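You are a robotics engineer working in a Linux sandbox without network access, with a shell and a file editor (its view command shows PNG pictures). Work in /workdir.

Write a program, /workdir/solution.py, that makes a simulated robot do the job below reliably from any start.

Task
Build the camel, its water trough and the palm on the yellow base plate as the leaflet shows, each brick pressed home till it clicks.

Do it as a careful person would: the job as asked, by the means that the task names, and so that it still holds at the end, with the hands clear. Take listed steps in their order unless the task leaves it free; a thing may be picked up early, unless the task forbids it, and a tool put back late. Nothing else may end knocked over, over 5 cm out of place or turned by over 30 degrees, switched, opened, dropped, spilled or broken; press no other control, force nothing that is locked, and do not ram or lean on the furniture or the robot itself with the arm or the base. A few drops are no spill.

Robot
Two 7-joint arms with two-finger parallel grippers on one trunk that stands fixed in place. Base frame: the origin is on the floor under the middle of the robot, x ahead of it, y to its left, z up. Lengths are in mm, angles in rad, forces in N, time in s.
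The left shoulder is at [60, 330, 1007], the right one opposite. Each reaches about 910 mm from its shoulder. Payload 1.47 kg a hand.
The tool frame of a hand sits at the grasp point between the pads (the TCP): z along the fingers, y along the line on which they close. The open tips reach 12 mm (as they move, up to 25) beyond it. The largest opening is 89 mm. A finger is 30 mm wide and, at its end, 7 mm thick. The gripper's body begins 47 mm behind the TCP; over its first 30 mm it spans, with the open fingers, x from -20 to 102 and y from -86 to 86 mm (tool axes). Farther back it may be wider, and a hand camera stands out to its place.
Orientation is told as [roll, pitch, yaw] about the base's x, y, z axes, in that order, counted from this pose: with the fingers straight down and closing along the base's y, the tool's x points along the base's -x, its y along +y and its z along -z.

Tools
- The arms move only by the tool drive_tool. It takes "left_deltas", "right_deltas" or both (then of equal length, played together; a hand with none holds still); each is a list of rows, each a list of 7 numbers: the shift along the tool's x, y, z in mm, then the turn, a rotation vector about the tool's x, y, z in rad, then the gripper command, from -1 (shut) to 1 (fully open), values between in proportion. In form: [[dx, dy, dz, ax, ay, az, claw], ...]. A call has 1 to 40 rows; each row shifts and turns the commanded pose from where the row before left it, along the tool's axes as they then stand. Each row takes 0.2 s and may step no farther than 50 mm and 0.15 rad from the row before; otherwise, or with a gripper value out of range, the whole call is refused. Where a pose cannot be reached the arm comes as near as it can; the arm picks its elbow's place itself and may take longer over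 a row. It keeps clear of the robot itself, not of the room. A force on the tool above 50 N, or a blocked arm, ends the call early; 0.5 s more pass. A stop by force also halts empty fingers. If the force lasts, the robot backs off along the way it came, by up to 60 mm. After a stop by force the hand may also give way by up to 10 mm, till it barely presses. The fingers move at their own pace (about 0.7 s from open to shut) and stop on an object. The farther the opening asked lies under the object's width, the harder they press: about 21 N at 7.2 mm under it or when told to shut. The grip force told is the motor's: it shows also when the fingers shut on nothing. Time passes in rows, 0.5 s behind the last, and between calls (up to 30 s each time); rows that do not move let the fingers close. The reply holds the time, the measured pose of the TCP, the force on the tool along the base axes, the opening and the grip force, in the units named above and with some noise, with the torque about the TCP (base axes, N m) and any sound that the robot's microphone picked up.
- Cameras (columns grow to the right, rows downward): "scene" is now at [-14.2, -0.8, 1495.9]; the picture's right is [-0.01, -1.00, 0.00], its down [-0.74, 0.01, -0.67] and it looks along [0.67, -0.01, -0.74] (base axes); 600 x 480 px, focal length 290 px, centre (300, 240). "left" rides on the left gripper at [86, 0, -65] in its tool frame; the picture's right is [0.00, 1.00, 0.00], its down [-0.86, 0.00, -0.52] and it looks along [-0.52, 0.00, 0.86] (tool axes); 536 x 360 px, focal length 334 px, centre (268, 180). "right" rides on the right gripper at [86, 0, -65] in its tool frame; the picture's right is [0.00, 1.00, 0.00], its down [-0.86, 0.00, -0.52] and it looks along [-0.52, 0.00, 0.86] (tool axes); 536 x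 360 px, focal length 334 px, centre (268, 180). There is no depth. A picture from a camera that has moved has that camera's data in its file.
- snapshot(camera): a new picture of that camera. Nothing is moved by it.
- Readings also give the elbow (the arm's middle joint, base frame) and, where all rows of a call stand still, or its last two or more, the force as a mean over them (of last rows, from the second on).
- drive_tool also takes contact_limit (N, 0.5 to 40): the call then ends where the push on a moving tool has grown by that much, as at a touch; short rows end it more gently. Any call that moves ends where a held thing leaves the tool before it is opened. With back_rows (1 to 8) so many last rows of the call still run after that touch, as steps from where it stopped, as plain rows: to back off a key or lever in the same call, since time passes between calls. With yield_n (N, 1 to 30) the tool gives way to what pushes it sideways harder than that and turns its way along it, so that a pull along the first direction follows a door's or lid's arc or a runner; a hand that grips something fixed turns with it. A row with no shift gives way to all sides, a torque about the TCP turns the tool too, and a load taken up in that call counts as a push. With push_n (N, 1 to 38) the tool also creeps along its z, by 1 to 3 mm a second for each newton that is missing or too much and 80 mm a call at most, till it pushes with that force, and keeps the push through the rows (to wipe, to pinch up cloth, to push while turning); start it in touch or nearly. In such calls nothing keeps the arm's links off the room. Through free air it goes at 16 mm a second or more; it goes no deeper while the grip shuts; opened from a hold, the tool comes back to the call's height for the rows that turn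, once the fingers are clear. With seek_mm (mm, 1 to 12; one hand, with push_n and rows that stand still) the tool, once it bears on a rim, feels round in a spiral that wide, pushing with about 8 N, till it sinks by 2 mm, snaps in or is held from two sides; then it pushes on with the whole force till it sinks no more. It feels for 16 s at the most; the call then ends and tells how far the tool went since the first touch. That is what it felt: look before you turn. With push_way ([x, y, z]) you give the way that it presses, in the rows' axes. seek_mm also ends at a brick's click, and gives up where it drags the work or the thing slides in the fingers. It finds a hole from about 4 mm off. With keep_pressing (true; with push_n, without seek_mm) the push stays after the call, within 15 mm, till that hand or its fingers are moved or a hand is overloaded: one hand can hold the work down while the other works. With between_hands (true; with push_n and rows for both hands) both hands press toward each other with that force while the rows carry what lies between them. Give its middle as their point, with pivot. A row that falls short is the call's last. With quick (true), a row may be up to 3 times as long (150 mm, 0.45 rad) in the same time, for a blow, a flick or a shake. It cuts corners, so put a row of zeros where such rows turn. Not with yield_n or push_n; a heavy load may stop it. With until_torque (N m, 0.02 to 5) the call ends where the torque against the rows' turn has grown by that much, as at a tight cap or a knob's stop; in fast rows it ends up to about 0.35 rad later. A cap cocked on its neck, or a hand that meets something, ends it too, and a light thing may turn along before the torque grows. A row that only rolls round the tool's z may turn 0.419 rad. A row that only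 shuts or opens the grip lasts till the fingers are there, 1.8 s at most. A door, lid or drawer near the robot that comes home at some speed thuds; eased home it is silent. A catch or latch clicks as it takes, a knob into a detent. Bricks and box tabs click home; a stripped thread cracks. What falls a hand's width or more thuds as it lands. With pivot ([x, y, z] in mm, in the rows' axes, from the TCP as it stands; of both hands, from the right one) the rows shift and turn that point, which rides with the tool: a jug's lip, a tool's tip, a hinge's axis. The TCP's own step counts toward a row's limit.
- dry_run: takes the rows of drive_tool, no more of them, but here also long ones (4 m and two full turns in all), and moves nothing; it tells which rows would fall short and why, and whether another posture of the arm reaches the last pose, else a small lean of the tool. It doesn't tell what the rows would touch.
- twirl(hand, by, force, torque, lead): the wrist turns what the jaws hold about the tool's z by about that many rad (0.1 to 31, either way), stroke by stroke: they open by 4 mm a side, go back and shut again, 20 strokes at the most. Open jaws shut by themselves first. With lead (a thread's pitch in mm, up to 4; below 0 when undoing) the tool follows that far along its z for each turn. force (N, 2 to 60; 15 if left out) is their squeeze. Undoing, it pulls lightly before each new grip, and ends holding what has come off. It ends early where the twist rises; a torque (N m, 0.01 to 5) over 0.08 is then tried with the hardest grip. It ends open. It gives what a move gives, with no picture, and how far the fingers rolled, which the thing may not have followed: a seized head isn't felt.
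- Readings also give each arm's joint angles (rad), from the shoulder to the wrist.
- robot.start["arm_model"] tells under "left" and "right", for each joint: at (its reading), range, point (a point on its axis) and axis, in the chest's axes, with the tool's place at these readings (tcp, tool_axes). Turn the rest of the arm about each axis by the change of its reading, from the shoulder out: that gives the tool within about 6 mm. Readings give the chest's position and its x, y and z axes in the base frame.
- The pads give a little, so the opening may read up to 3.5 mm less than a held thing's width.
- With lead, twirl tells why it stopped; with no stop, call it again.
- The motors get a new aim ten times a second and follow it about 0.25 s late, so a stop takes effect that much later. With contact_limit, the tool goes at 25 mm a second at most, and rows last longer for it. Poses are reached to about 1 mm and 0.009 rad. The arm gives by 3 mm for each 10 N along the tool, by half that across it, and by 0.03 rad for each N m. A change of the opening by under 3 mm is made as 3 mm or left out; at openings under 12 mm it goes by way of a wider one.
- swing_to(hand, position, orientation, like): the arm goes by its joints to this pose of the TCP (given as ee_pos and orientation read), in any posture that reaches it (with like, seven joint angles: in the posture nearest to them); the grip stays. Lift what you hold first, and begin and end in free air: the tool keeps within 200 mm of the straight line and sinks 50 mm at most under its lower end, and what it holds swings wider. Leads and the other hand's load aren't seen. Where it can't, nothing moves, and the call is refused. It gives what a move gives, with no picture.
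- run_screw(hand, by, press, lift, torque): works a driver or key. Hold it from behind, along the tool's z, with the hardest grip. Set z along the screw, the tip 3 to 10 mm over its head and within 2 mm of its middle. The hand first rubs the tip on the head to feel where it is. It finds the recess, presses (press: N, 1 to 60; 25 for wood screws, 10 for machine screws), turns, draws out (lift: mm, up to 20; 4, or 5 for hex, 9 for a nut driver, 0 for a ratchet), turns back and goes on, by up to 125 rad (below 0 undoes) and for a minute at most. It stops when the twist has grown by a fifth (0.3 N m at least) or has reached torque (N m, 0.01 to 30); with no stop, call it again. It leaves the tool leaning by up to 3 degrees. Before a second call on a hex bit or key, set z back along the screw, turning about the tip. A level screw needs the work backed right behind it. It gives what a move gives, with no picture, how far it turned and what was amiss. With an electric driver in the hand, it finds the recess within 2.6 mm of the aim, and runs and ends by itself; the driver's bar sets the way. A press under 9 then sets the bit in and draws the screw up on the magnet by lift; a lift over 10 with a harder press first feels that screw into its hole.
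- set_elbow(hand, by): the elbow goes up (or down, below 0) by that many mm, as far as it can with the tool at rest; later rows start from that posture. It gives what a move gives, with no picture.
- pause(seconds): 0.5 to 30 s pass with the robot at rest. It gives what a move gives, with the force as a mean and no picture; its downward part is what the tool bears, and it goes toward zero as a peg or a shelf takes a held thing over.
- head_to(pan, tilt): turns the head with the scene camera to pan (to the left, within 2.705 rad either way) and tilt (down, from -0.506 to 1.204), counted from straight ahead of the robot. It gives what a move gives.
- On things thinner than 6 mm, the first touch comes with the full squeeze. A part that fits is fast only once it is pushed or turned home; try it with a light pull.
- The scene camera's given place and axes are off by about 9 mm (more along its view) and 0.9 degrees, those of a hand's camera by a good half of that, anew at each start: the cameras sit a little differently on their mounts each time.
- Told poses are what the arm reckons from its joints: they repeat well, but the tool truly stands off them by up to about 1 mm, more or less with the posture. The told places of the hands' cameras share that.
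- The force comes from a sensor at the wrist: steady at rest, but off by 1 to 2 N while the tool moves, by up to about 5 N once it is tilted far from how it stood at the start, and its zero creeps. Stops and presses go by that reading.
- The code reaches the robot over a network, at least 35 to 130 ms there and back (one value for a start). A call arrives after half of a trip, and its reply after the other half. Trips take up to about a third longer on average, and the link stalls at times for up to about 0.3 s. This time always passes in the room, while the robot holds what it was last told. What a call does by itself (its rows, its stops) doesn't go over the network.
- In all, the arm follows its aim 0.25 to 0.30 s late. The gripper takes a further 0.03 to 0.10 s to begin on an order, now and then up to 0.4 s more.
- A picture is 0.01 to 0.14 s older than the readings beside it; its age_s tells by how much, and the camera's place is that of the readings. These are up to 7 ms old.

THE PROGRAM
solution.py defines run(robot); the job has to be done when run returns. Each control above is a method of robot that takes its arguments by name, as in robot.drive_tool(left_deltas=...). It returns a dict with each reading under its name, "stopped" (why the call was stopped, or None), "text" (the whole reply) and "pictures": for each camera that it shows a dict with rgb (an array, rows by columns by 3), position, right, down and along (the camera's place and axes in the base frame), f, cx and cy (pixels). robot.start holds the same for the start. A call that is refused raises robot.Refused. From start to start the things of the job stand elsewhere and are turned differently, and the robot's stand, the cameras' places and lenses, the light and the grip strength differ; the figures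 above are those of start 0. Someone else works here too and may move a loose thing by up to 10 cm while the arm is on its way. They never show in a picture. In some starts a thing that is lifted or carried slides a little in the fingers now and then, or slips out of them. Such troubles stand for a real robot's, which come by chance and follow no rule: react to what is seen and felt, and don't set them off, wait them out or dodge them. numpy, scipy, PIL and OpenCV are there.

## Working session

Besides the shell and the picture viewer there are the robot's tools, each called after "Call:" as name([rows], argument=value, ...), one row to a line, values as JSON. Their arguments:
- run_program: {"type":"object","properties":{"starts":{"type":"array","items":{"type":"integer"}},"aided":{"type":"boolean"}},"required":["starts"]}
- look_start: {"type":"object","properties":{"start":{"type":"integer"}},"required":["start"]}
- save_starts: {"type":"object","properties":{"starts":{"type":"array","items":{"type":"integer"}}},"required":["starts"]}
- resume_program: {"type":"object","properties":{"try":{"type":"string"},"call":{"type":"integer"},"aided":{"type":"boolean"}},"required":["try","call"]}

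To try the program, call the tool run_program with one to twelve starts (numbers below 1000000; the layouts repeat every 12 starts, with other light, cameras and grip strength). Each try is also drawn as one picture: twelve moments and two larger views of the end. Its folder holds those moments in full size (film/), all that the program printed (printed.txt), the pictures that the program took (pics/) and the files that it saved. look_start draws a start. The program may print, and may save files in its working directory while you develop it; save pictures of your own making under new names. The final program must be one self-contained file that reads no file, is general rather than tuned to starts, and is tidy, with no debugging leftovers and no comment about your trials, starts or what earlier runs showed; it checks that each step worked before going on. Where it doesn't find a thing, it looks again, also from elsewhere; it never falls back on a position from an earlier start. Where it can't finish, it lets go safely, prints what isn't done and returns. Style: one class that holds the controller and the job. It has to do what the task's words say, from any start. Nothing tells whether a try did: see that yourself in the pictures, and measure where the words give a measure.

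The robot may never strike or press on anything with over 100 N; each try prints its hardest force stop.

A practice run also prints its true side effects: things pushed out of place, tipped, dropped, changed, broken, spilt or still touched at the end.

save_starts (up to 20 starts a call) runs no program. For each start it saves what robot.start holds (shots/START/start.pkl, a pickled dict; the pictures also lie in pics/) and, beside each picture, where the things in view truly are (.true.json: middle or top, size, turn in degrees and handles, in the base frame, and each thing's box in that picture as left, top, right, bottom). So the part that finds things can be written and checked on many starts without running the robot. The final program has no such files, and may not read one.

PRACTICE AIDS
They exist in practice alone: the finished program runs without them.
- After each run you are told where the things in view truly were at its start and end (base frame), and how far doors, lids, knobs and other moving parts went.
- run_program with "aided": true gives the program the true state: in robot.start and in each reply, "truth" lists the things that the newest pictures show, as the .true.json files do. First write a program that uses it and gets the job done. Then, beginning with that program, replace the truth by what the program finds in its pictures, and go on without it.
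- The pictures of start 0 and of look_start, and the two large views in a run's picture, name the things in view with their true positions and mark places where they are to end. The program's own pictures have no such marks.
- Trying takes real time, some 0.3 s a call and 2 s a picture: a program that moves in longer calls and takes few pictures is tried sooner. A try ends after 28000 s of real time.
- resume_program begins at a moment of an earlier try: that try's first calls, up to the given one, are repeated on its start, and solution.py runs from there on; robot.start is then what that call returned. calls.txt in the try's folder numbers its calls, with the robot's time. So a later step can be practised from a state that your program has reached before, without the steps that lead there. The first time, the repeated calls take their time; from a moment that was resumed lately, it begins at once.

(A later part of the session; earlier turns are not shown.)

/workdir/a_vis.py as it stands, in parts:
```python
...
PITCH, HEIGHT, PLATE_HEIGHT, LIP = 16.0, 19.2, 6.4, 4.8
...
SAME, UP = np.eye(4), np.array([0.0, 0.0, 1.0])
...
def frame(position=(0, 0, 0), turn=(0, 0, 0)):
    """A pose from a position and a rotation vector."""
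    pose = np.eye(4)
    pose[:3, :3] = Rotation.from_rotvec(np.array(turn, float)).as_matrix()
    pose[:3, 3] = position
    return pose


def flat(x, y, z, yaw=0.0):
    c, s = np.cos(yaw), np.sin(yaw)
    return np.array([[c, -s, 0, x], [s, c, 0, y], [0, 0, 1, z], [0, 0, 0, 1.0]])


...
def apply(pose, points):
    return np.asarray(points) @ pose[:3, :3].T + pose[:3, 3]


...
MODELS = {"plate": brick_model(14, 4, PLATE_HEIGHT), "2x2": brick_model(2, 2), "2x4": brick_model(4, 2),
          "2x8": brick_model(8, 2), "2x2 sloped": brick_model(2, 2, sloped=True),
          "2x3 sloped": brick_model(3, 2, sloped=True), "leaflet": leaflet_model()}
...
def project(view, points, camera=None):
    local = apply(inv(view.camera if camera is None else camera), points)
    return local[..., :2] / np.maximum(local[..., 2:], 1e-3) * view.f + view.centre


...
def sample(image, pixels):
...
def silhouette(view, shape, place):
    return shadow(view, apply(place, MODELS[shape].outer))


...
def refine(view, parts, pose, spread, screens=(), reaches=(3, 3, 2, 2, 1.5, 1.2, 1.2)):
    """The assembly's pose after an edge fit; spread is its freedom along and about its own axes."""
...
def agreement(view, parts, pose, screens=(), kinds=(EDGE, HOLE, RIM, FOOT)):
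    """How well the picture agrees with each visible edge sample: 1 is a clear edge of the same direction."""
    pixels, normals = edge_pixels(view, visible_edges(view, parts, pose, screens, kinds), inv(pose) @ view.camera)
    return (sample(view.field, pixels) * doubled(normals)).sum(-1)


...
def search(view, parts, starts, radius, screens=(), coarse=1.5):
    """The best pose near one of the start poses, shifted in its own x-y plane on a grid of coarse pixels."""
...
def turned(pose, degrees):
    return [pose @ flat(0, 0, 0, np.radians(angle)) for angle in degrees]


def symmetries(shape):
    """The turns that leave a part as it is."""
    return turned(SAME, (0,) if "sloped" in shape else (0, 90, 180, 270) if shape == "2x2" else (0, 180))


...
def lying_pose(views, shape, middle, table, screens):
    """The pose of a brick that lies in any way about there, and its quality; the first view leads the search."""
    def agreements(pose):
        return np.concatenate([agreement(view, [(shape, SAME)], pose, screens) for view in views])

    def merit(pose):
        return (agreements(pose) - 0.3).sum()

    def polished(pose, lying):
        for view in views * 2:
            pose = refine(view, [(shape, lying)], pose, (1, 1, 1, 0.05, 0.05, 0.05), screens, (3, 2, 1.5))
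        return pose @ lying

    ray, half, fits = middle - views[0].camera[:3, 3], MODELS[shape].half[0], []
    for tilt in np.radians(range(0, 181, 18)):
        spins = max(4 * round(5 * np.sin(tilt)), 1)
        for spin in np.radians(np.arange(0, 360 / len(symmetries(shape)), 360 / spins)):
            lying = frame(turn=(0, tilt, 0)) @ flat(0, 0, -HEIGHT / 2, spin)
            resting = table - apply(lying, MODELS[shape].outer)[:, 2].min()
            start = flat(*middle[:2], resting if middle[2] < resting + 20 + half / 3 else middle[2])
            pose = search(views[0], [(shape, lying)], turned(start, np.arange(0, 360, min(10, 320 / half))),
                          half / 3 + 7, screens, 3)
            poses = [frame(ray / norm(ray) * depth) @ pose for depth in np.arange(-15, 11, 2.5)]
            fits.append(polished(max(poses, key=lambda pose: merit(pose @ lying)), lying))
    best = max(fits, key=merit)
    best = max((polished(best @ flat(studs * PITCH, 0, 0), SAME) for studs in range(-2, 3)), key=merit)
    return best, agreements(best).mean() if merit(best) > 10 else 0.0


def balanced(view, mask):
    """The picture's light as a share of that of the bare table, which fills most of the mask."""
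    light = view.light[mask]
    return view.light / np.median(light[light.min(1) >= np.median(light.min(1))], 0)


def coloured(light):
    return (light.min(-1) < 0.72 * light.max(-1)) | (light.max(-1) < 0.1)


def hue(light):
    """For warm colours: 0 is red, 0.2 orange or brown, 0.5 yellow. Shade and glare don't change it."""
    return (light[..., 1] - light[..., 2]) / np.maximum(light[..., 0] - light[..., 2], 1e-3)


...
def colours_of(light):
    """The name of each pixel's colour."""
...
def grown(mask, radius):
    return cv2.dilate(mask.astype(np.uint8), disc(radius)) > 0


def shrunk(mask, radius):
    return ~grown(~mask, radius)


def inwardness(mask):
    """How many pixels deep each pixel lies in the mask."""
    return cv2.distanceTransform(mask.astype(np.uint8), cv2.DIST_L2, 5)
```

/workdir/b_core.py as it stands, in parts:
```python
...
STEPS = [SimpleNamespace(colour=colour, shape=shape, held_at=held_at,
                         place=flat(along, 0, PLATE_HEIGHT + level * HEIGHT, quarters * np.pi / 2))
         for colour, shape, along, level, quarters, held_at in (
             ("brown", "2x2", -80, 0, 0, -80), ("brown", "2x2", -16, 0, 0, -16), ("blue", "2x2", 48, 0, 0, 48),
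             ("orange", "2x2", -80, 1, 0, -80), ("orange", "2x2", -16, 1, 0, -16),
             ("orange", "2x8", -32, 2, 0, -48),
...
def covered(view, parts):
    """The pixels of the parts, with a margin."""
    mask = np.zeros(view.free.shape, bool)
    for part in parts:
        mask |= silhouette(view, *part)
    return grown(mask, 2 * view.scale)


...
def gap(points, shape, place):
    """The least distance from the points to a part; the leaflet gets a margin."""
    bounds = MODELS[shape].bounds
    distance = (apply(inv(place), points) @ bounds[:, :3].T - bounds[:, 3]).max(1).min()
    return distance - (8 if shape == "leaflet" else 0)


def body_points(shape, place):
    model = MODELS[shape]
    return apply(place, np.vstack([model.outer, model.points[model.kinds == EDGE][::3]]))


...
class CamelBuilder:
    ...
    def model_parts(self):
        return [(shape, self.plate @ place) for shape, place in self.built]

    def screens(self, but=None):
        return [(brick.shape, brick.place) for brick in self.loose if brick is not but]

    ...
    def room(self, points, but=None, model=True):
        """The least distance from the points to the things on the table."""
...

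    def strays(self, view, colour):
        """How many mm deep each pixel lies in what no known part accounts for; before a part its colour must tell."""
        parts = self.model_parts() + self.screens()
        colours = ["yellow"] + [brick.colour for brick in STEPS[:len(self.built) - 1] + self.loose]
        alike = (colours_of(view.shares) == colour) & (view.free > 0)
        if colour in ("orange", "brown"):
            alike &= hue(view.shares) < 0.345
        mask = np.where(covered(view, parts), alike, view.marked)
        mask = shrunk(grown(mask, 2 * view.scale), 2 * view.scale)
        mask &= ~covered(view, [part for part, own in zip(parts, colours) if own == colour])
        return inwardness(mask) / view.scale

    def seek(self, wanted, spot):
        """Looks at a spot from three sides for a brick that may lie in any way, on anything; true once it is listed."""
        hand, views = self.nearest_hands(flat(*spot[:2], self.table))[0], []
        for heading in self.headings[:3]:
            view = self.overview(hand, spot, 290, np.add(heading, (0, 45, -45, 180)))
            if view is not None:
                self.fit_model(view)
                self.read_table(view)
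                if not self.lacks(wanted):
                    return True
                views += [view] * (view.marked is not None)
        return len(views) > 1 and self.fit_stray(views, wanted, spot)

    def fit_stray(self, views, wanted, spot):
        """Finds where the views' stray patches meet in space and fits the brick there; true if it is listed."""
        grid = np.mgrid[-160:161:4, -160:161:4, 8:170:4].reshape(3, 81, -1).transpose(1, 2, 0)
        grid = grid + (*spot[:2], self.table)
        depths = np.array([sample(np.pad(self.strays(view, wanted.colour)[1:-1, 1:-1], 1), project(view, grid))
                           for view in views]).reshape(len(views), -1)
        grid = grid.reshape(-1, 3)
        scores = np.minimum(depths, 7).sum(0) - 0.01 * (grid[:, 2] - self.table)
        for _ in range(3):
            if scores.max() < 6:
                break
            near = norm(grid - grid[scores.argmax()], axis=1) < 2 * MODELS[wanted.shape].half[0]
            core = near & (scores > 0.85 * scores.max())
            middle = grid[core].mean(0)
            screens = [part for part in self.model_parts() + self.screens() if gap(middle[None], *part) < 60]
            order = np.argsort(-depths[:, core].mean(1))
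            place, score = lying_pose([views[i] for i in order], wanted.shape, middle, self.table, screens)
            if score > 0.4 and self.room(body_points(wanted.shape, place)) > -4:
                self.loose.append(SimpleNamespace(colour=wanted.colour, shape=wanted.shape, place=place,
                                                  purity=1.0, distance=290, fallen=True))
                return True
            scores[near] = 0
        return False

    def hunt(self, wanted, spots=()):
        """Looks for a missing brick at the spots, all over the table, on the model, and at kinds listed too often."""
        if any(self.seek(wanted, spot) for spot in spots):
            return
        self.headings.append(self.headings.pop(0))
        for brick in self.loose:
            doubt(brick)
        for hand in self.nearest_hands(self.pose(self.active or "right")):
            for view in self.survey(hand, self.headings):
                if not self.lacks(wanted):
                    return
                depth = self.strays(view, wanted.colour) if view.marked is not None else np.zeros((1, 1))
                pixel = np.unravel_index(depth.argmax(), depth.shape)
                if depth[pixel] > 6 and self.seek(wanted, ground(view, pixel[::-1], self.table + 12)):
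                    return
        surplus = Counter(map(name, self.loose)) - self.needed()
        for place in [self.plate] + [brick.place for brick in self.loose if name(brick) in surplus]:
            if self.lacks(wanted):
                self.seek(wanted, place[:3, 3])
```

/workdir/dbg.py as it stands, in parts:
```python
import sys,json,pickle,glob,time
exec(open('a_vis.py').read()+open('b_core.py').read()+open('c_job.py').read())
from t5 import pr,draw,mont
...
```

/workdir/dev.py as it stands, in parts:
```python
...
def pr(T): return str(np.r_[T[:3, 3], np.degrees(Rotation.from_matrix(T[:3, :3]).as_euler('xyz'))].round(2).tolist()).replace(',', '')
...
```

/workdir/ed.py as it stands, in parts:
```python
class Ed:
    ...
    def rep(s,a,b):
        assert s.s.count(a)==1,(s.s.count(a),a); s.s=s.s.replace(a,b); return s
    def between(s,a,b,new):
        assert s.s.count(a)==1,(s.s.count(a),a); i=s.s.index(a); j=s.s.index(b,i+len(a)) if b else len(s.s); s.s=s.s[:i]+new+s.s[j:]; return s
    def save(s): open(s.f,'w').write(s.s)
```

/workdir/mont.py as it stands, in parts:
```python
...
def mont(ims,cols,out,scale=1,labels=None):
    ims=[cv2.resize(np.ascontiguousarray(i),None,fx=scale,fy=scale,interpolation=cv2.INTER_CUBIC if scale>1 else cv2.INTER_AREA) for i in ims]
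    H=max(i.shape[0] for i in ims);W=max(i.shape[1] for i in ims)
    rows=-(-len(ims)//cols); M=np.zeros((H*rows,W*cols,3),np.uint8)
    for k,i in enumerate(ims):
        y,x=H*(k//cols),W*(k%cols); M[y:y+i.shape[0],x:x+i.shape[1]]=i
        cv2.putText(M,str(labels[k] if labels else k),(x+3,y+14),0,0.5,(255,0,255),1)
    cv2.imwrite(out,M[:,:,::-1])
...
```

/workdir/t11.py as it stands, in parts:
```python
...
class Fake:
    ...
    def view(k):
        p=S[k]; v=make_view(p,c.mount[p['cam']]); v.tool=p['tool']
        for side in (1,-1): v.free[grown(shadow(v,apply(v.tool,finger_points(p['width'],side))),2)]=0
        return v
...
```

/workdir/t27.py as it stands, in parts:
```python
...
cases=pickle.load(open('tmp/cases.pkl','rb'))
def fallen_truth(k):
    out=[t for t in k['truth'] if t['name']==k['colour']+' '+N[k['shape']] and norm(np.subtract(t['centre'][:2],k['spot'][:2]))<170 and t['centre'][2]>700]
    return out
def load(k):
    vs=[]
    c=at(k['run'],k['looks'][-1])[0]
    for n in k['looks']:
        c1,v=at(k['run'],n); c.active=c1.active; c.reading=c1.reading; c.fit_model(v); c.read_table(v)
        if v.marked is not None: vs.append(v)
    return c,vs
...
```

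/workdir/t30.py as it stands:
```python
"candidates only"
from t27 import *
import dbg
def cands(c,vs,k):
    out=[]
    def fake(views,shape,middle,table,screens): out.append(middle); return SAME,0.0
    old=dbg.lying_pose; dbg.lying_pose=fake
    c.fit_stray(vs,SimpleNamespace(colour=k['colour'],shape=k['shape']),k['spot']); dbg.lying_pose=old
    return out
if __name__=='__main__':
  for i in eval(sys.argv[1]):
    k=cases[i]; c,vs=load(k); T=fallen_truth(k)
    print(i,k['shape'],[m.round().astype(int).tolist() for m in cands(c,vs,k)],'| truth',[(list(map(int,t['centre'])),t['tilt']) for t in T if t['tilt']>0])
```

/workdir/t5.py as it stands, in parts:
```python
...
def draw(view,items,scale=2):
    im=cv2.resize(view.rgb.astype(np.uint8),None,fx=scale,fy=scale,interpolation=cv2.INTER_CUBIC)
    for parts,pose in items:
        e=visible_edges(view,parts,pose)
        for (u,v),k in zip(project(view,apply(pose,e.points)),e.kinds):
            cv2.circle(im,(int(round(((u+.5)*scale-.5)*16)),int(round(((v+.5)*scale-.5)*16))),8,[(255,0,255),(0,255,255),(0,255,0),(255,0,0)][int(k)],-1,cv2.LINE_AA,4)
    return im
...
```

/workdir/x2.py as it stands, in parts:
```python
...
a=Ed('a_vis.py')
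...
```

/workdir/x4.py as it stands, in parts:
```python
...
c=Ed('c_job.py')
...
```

```bash
cd /workdir && sed -i 's/return (light.min(-1) < 0.72 \* light.max(-1))/return (light.min(-1) < 0.58 * light.max(-1))/' a_vis.py && python t30.py "[11,47,72,75,84,110]"; cat > t32.py <<'E'
from t27 import *
ims=[]
for i,tilt,cen in ((130,90,(712,192,804)),(113,90,(600,-6,766)),(19,51,(607,80,766)),(5,71,None)):
    k=cases[i]; c,vs=load(k); sh=k['shape']
    if cen is None: cen=[t['centre'] for t in fallen_truth(k) if t['tilt']==tilt][0]
    scr=[p for p in c.model_parts()+c.screens() if gap(np.array([cen],float),*p)<60]
    lying=frame(turn=(0,np.radians(tilt),0))@flat(0,0,-11.7)
    ag=lambda P: np.concatenate([agreement(v,[(sh,SAME)],P,scr) for v in vs])
    P=max(turned(frame(cen),range(0,360,3)),key=lambda P:(ag(P@lying)-0.2).sum())
    for v in vs*3: P=refine(v,[(sh,lying)],P,(1,1,1,.05,.05,.05),scr,(3,2,1.5))
    P=P@lying; print(i,pr(P),'q %.2f merit %.0f'%(ag(P).mean(),(ag(P)-0.3).sum()),'room %.1f'%c.room(body_points(sh,P)))
    for v in vs:
        print('   ',[(len(a),round(float(a.mean()),2)) if len(a) else None for a in [agreement(v,[(sh,SAME)],P,scr,(kk,)) for kk in range(4)]])
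        im=draw(v,[([(sh,SAME)],P)],3); u,w=(project(v,np.array(cen,float))*3).astype(int); im=np.pad(im,((300,300),(300,300),(0,0))); r=230 if sh=='2x8' else 110
        ims.append(cv2.resize(im[w+300-r:w+300+r,u+300-r:u+300+r],(330,330)))
mont(ims,6,'tmp/m.png',1,list(range(len(ims))))
E
python t32.py
```

```text
11 2x2 [[550, 165, 757], [560, 154, 777], [579, 142, 802]] | truth [([737, 88, 752], 180)]
47 2x2 [[556, -24, 753], [564, -1, 805], [561, -64, 797]] | truth [([717, -87, 757], 128)]
72 2x2 [[730, 64, 759], [740, 70, 770], [730, 65, 789]] | truth [([730, 63, 752], 180)]
75 2x2 [[719, 86, 759], [724, 89, 778], [715, 90, 792]] | truth [([720, 85, 752], 180)]
84 2x2 [[724, 88, 759], [730, 88, 774], [721, 91, 790]] | truth [([725, 86, 752], 180)]
110 2x2 sloped [[566, 10, 793], [560, 23, 749], [561, 74, 758]] | truth [([596, 18, 820], 1)]
130 [705.2 200.6 803.1  20.2  89.7 -36.3] q 0.63 merit 549 room 28.0
    [(193, 0.68), (118, 0.69), (122, 0.61), (23, 0.61)]
    [(573, 0.57), None, None, None]
    [(181, 0.84), (192, 0.63), (192, 0.49), (67, 0.79)]
113 [592.8   2.3 765.6 -32.8  89.8 -87.6] q 0.38 merit 38 room -1.1
    [(98, 0.52), (48, 0.33), (48, 0.21), (17, 0.23)]
    [(95, 0.48), (48, 0.25), (48, 0.23), (16, 0.21)]
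    [(84, 0.44), None, None, None]
19 [605.9  88.8 758.5   1.1  51.1 -88.2] q 0.67 merit 234 room -4.9
    [(80, 0.77), (45, 0.64), (44, 0.49), (10, 0.68)]
    [(111, 0.71), (48, 0.65), (47, 0.66), (20, 0.8)]
    [(104, 0.7), (48, 0.54), (48, 0.63), (20, 0.85)]
5 [609.8 -41.1 763.2   0.   69.8 -90.6] q 0.59 merit 166 room -2.2
    [(159, 0.5), None, None, None]
    [(87, 0.77), (48, 0.68), (48, 0.59), (20, 0.75)]
    [(99, 0.68), (48, 0.37), (48, 0.38), (17, 0.7)]
```

View /workdir/tmp/m.png

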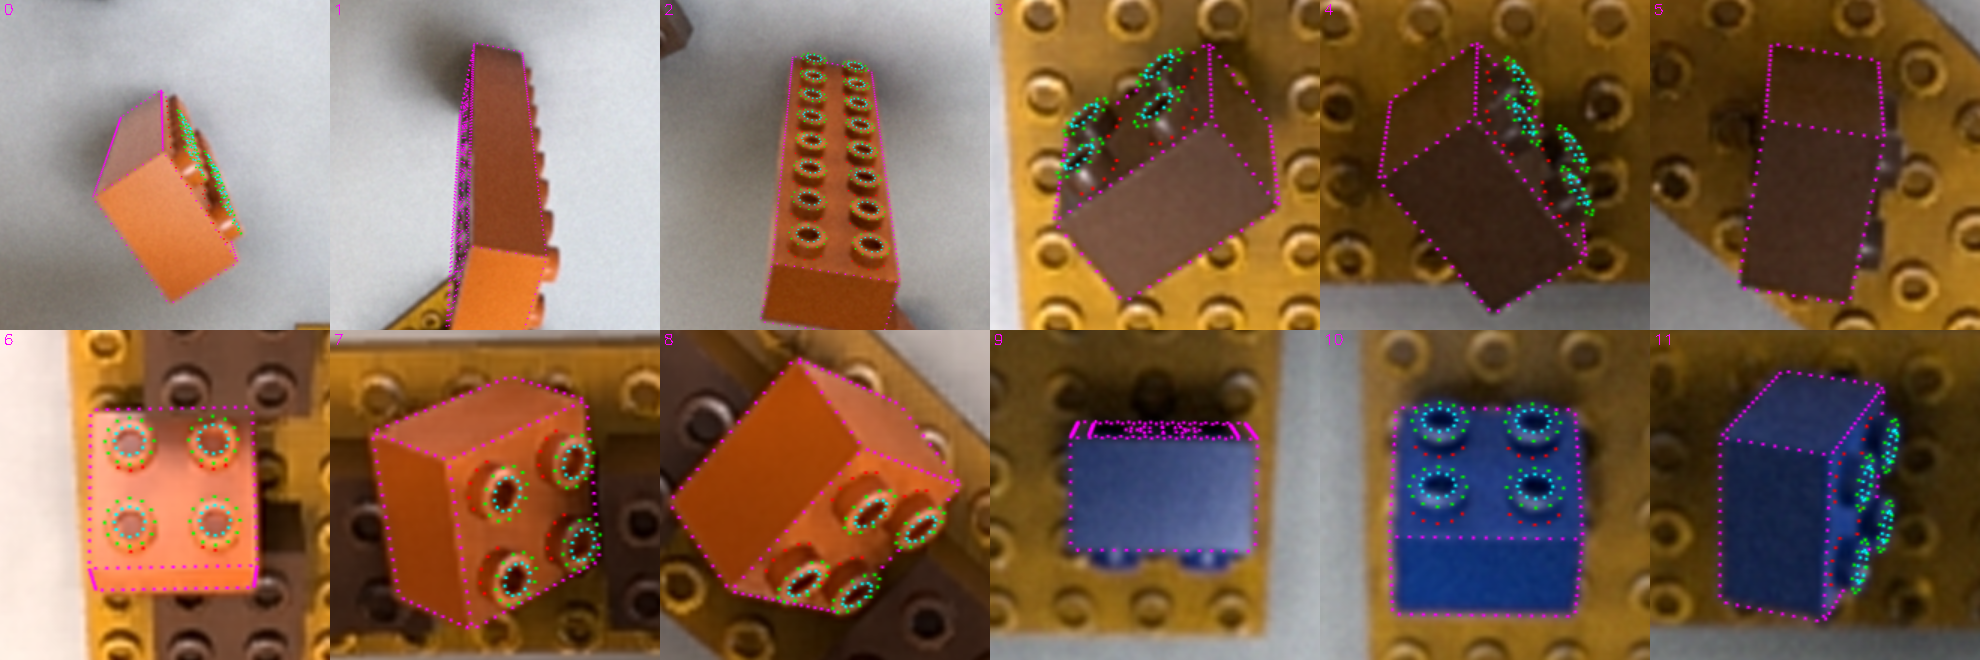

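```bash
cd /workdir && python - <<'E'
from ed import Ed
Ed('a_vis.py').between('    ray, half, fits = middle','def balanced(','''    ray, half, fits = middle - views[0].camera[:3, 3], MODELS[shape].half[0], []
    for tilt in np.radians((0, 180, 90, 126, 54, 162, 18, 108, 72, 144, 36)):
        spins = max(4 * round(5 * np.sin(tilt)), 1) if tilt != np.pi / 2 else 8
        for spin in np.radians(np.arange(0, 360 / len(symmetries(shape)), 360 / spins)):
            lying = frame(turn=(0, tilt, 0)) @ flat(0, 0, -HEIGHT / 2, spin)
            resting = table - apply(lying, MODELS[shape].outer)[:, 2].min()
            start = flat(*middle[:2], resting if middle[2] < resting + 20 + half / 3 else middle[2])
            pose = search(views[0], [(shape, lying)], turned(start, np.arange(0, 360, min(10, 320 / half))),
                          half / 3 + 7, screens, 3)
            poses = [frame(ray / norm(ray) * depth) @ pose for depth in np.arange(-15, 11, 2.5)]
            fits.append(polished(max(poses, key=lambda pose: merit(pose @ lying)), lying))
        best = max(fits, key=merit)
        flips = [frame((0, 0, HEIGHT * (axis[2] == 0) * axis.any()), np.pi * axis) for axis in np.eye(4)[:, :3]]
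        for others in (flips, [flat(studs * PITCH, 0, 0) for studs in range(-2, 3)]):
            best = max((polished(best @ other, SAME) for other in others), key=merit)
        if merit(best) > 100 and agreements(best).mean() > 0.66:
            break
    return best, agreements(best).mean() if merit(best) > 10 else 0.0


''').save()
Ed('b_core.py').between('    def strays(self','    def seek(self','''    def strays(self, view, colour):
        """How many mm deep each pixel lies in a patch that no known part accounts for; the right colour adds to it."""
        parts = self.model_parts() + self.screens()
        colours = ["yellow"] + [brick.colour for brick in STEPS[:len(self.built) - 1] + self.loose]
        known, alike = covered(view, parts), (colours_of(view.shares) == colour) & (view.free > 0)
        if colour in ("orange", "brown"):
            alike &= hue(view.shares) < 0.345
        alike = shrunk(grown(alike & (view.marked | known), 2 * view.scale), 2 * view.scale)
        alike &= ~covered(view, [part for part, own in zip(parts, colours) if own == colour])
        return sum(weight * np.minimum(inwardness(mask) / view.scale, 7)
                   for weight, mask in ((1, alike), (0.4, view.marked & ~known)))

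''').between('    def fit_stray(self','    def hunt(self','''    def fit_stray(self, views, wanted, spot):
        """Finds where the views' stray patches meet in space and fits the brick there; true if it is listed."""
        grid = np.mgrid[-160:161:4, -160:161:4, 8:170:4].reshape(3, 81, -1).transpose(1, 2, 0)
        grid = grid + (*spot[:2], self.table)
        maps = [np.pad(self.strays(view, wanted.colour)[1:-1, 1:-1], 1) for view in views]
        depths = np.array([sample(depth, project(view, grid)).ravel() for view, depth in zip(views, maps)])
        grid = grid.reshape(-1, 3)
        scores = depths.sum(0) - 0.01 * (grid[:, 2] - self.table)
        for _ in range(3):
            if scores.max() < 5:
                break
            near = norm(grid - grid[scores.argmax()], axis=1) < 2 * MODELS[wanted.shape].half[0]
            core = near & (scores > 0.85 * scores.max())
            middle = grid[core].mean(0)
            screens = [part for part in self.model_parts() + self.screens() if gap(middle[None], *part) < 60]
            order = np.argsort(-depths[:, core].mean(1))
            place, score = lying_pose([views[i] for i in order], wanted.shape, middle, self.table, screens)
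            filled = np.concatenate([depth[silhouette(view, wanted.shape, place)] for view, depth in zip(views, maps)])
            if score > 0.33 and score + 0.3 * np.mean(filled > 0) > 0.58 and self.room(
                    body_points(wanted.shape, place)) > -7:
                self.loose.append(SimpleNamespace(colour=wanted.colour, shape=wanted.shape, place=place,
                                                  purity=1.0, distance=290, fallen=True))
                return True
            scores[near] = 0
        return False

''').rep("if depth[pixel] > 6 and self.seek(","if depth[pixel] > 2.7 and self.seek(").save()
E
python t30.py "[72,75,110,113,130,193]"
L="[0,2,5,10,11,13,15,19,43,45,47,72,75,84,110,112,113,127,128,130,156,157,191,193,194,49]"
A=$(python -c "print(str($L[0::2]).replace(' ',''))"); B=$(python -c "print(str($L[1::2]).replace(' ',''))")
export OMP_NUM_THREADS=1 OPENBLAS_NUM_THREADS=1; (timeout 540 python t27.py $A > tmp/b0.txt & timeout 540 python t27.py $B > tmp/b1.txt; wait); sort -n tmp/b0.txt tmp/b1.txt | cut -c1-130
```

```text
72 2x2 [[720, 66, 759], [731, 63, 810], [733, 67, 779]] | truth [([730, 63, 752], 180)]
75 2x2 [[718, 93, 765], [735, 83, 751], [720, 80, 832]] | truth [([720, 85, 752], 180)]
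110 2x2 sloped [[574, 16, 805], [541, 19, 759], [558, 17, 782]] | truth [([596, 18, 820], 1)]
113 2x2 [[600, -4, 765], [601, -7, 784], [616, 3, 799]] | truth [([597, 110, 758], 1), ([600, -6, 766], 90)]
130 2x8 [[712, 189, 810], [720, 193, 876], [815, 112, 750]] | truth [([712, 192, 804], 90)]
193 2x4 [[562, -58, 789], [601, -72, 856], [559, -115, 862]] | truth []
  0 5_2 193 bl 2x2 was 1 now 1 1s q 0.81 err 0.9 tilt 180/180 z 762
  2 5_5 95 br 2x2 was 1 now 1 14s q 0.63 err 1.2 tilt 2/1 z 762
  5 5_6 194 bl 2x2 was 1 now 1 12s q 0.53 err 1.7 tilt 64/71 z 767
 10 5_6 429 or 2x2 was 0 now 1 17s q 0.63 err 3.1 tilt 91/90 z 756
 11 5_6 458 or 2x2 was 1 now 1 16s q 0.58 err 109.1 tilt 90/0 z 777
 13 6_0 144 br 2x2 was 1 now 1 1s q 0.70 err 33.3 tilt 5/0 z 758
 15 6_0 292 or 2x2 was 0 now 1 19s q 0.62 err 1.0 tilt 51/51 z 766
 19 6_0 348 or 2x2 was 1 now 1 5s q 0.68 err 1.1 tilt 52/51 z 766
 43 6_1 264 br 2x2 was 1 now 1 3s q 0.87 err 1.4 tilt 128/128 z 757
 45 6_1 781 br 2x2 was 1 now 1 9s q 0.52 err 1.3 tilt 91/90 z 756
 47 6_1 885 br 2x2 was 0 now 1 52s q 0.75 err 153.8 tilt 1/0 z 777
 49 6_1 942 br 2x2 was 0 now 1 24s q 0.72 err 84.1 tilt 0/0 z 758
 72 6_10 262 or 2x2 was 0 now 1 1s q 0.77 err 2.7 tilt 177/180 z 752
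 75 6_10 414 or 2x2 was 1 now 1 1s q 0.85 err 3.9 tilt 173/180 z 752
 84 6_10 598 or 2x2 was 1 now 1 1s q 0.85 err 4.0 tilt 173/180 z 752
110 6_3 410 or 2x2 sloped was 1 now 1 1s q 0.75 err 1.3 tilt 2/1 z 820
112 6_5 124 br 2x2 was 0 now 1 14s q 0.43 err 1.6 tilt 91/90 z 766
113 6_5 144 br 2x2 was 1 now 0 39s truth [([600.0, -6.0, 766.0], 90)]
127 6_5 332 br 2x2 was 1 now 1 19s q 0.53 err 1.7 tilt 2/0 z 752
128 6_5 502 or 2x8 was 1 now 1 4s q 0.88 err 1.8 tilt 179/180 z 752
130 6_5 551 or 2x8 was 0 now 0 167s truth [([712.0, 192.0, 804.0], 90)]
156 6_6 284 or 2x8 was 1 now 1 2s q 0.88 err 2.0 tilt 173/180 z 752
157 6_6 310 or 2x8 was 1 now 1 59s q 0.46 err 1.5 tilt 89/90 z 804
191 6_9 224 or 2x2 was 1 now 1 7s q 0.78 err 1.3 tilt 123/122 z 780
193 6_9 808 gr 2x4 was 0 now 1 40s q 0.68 NO TRUTH [552. -48. 770.]
194 6_9 826 gr 2x4 was 1 now 1 64s q 0.50 NO TRUTH [553. -51. 773.]
```

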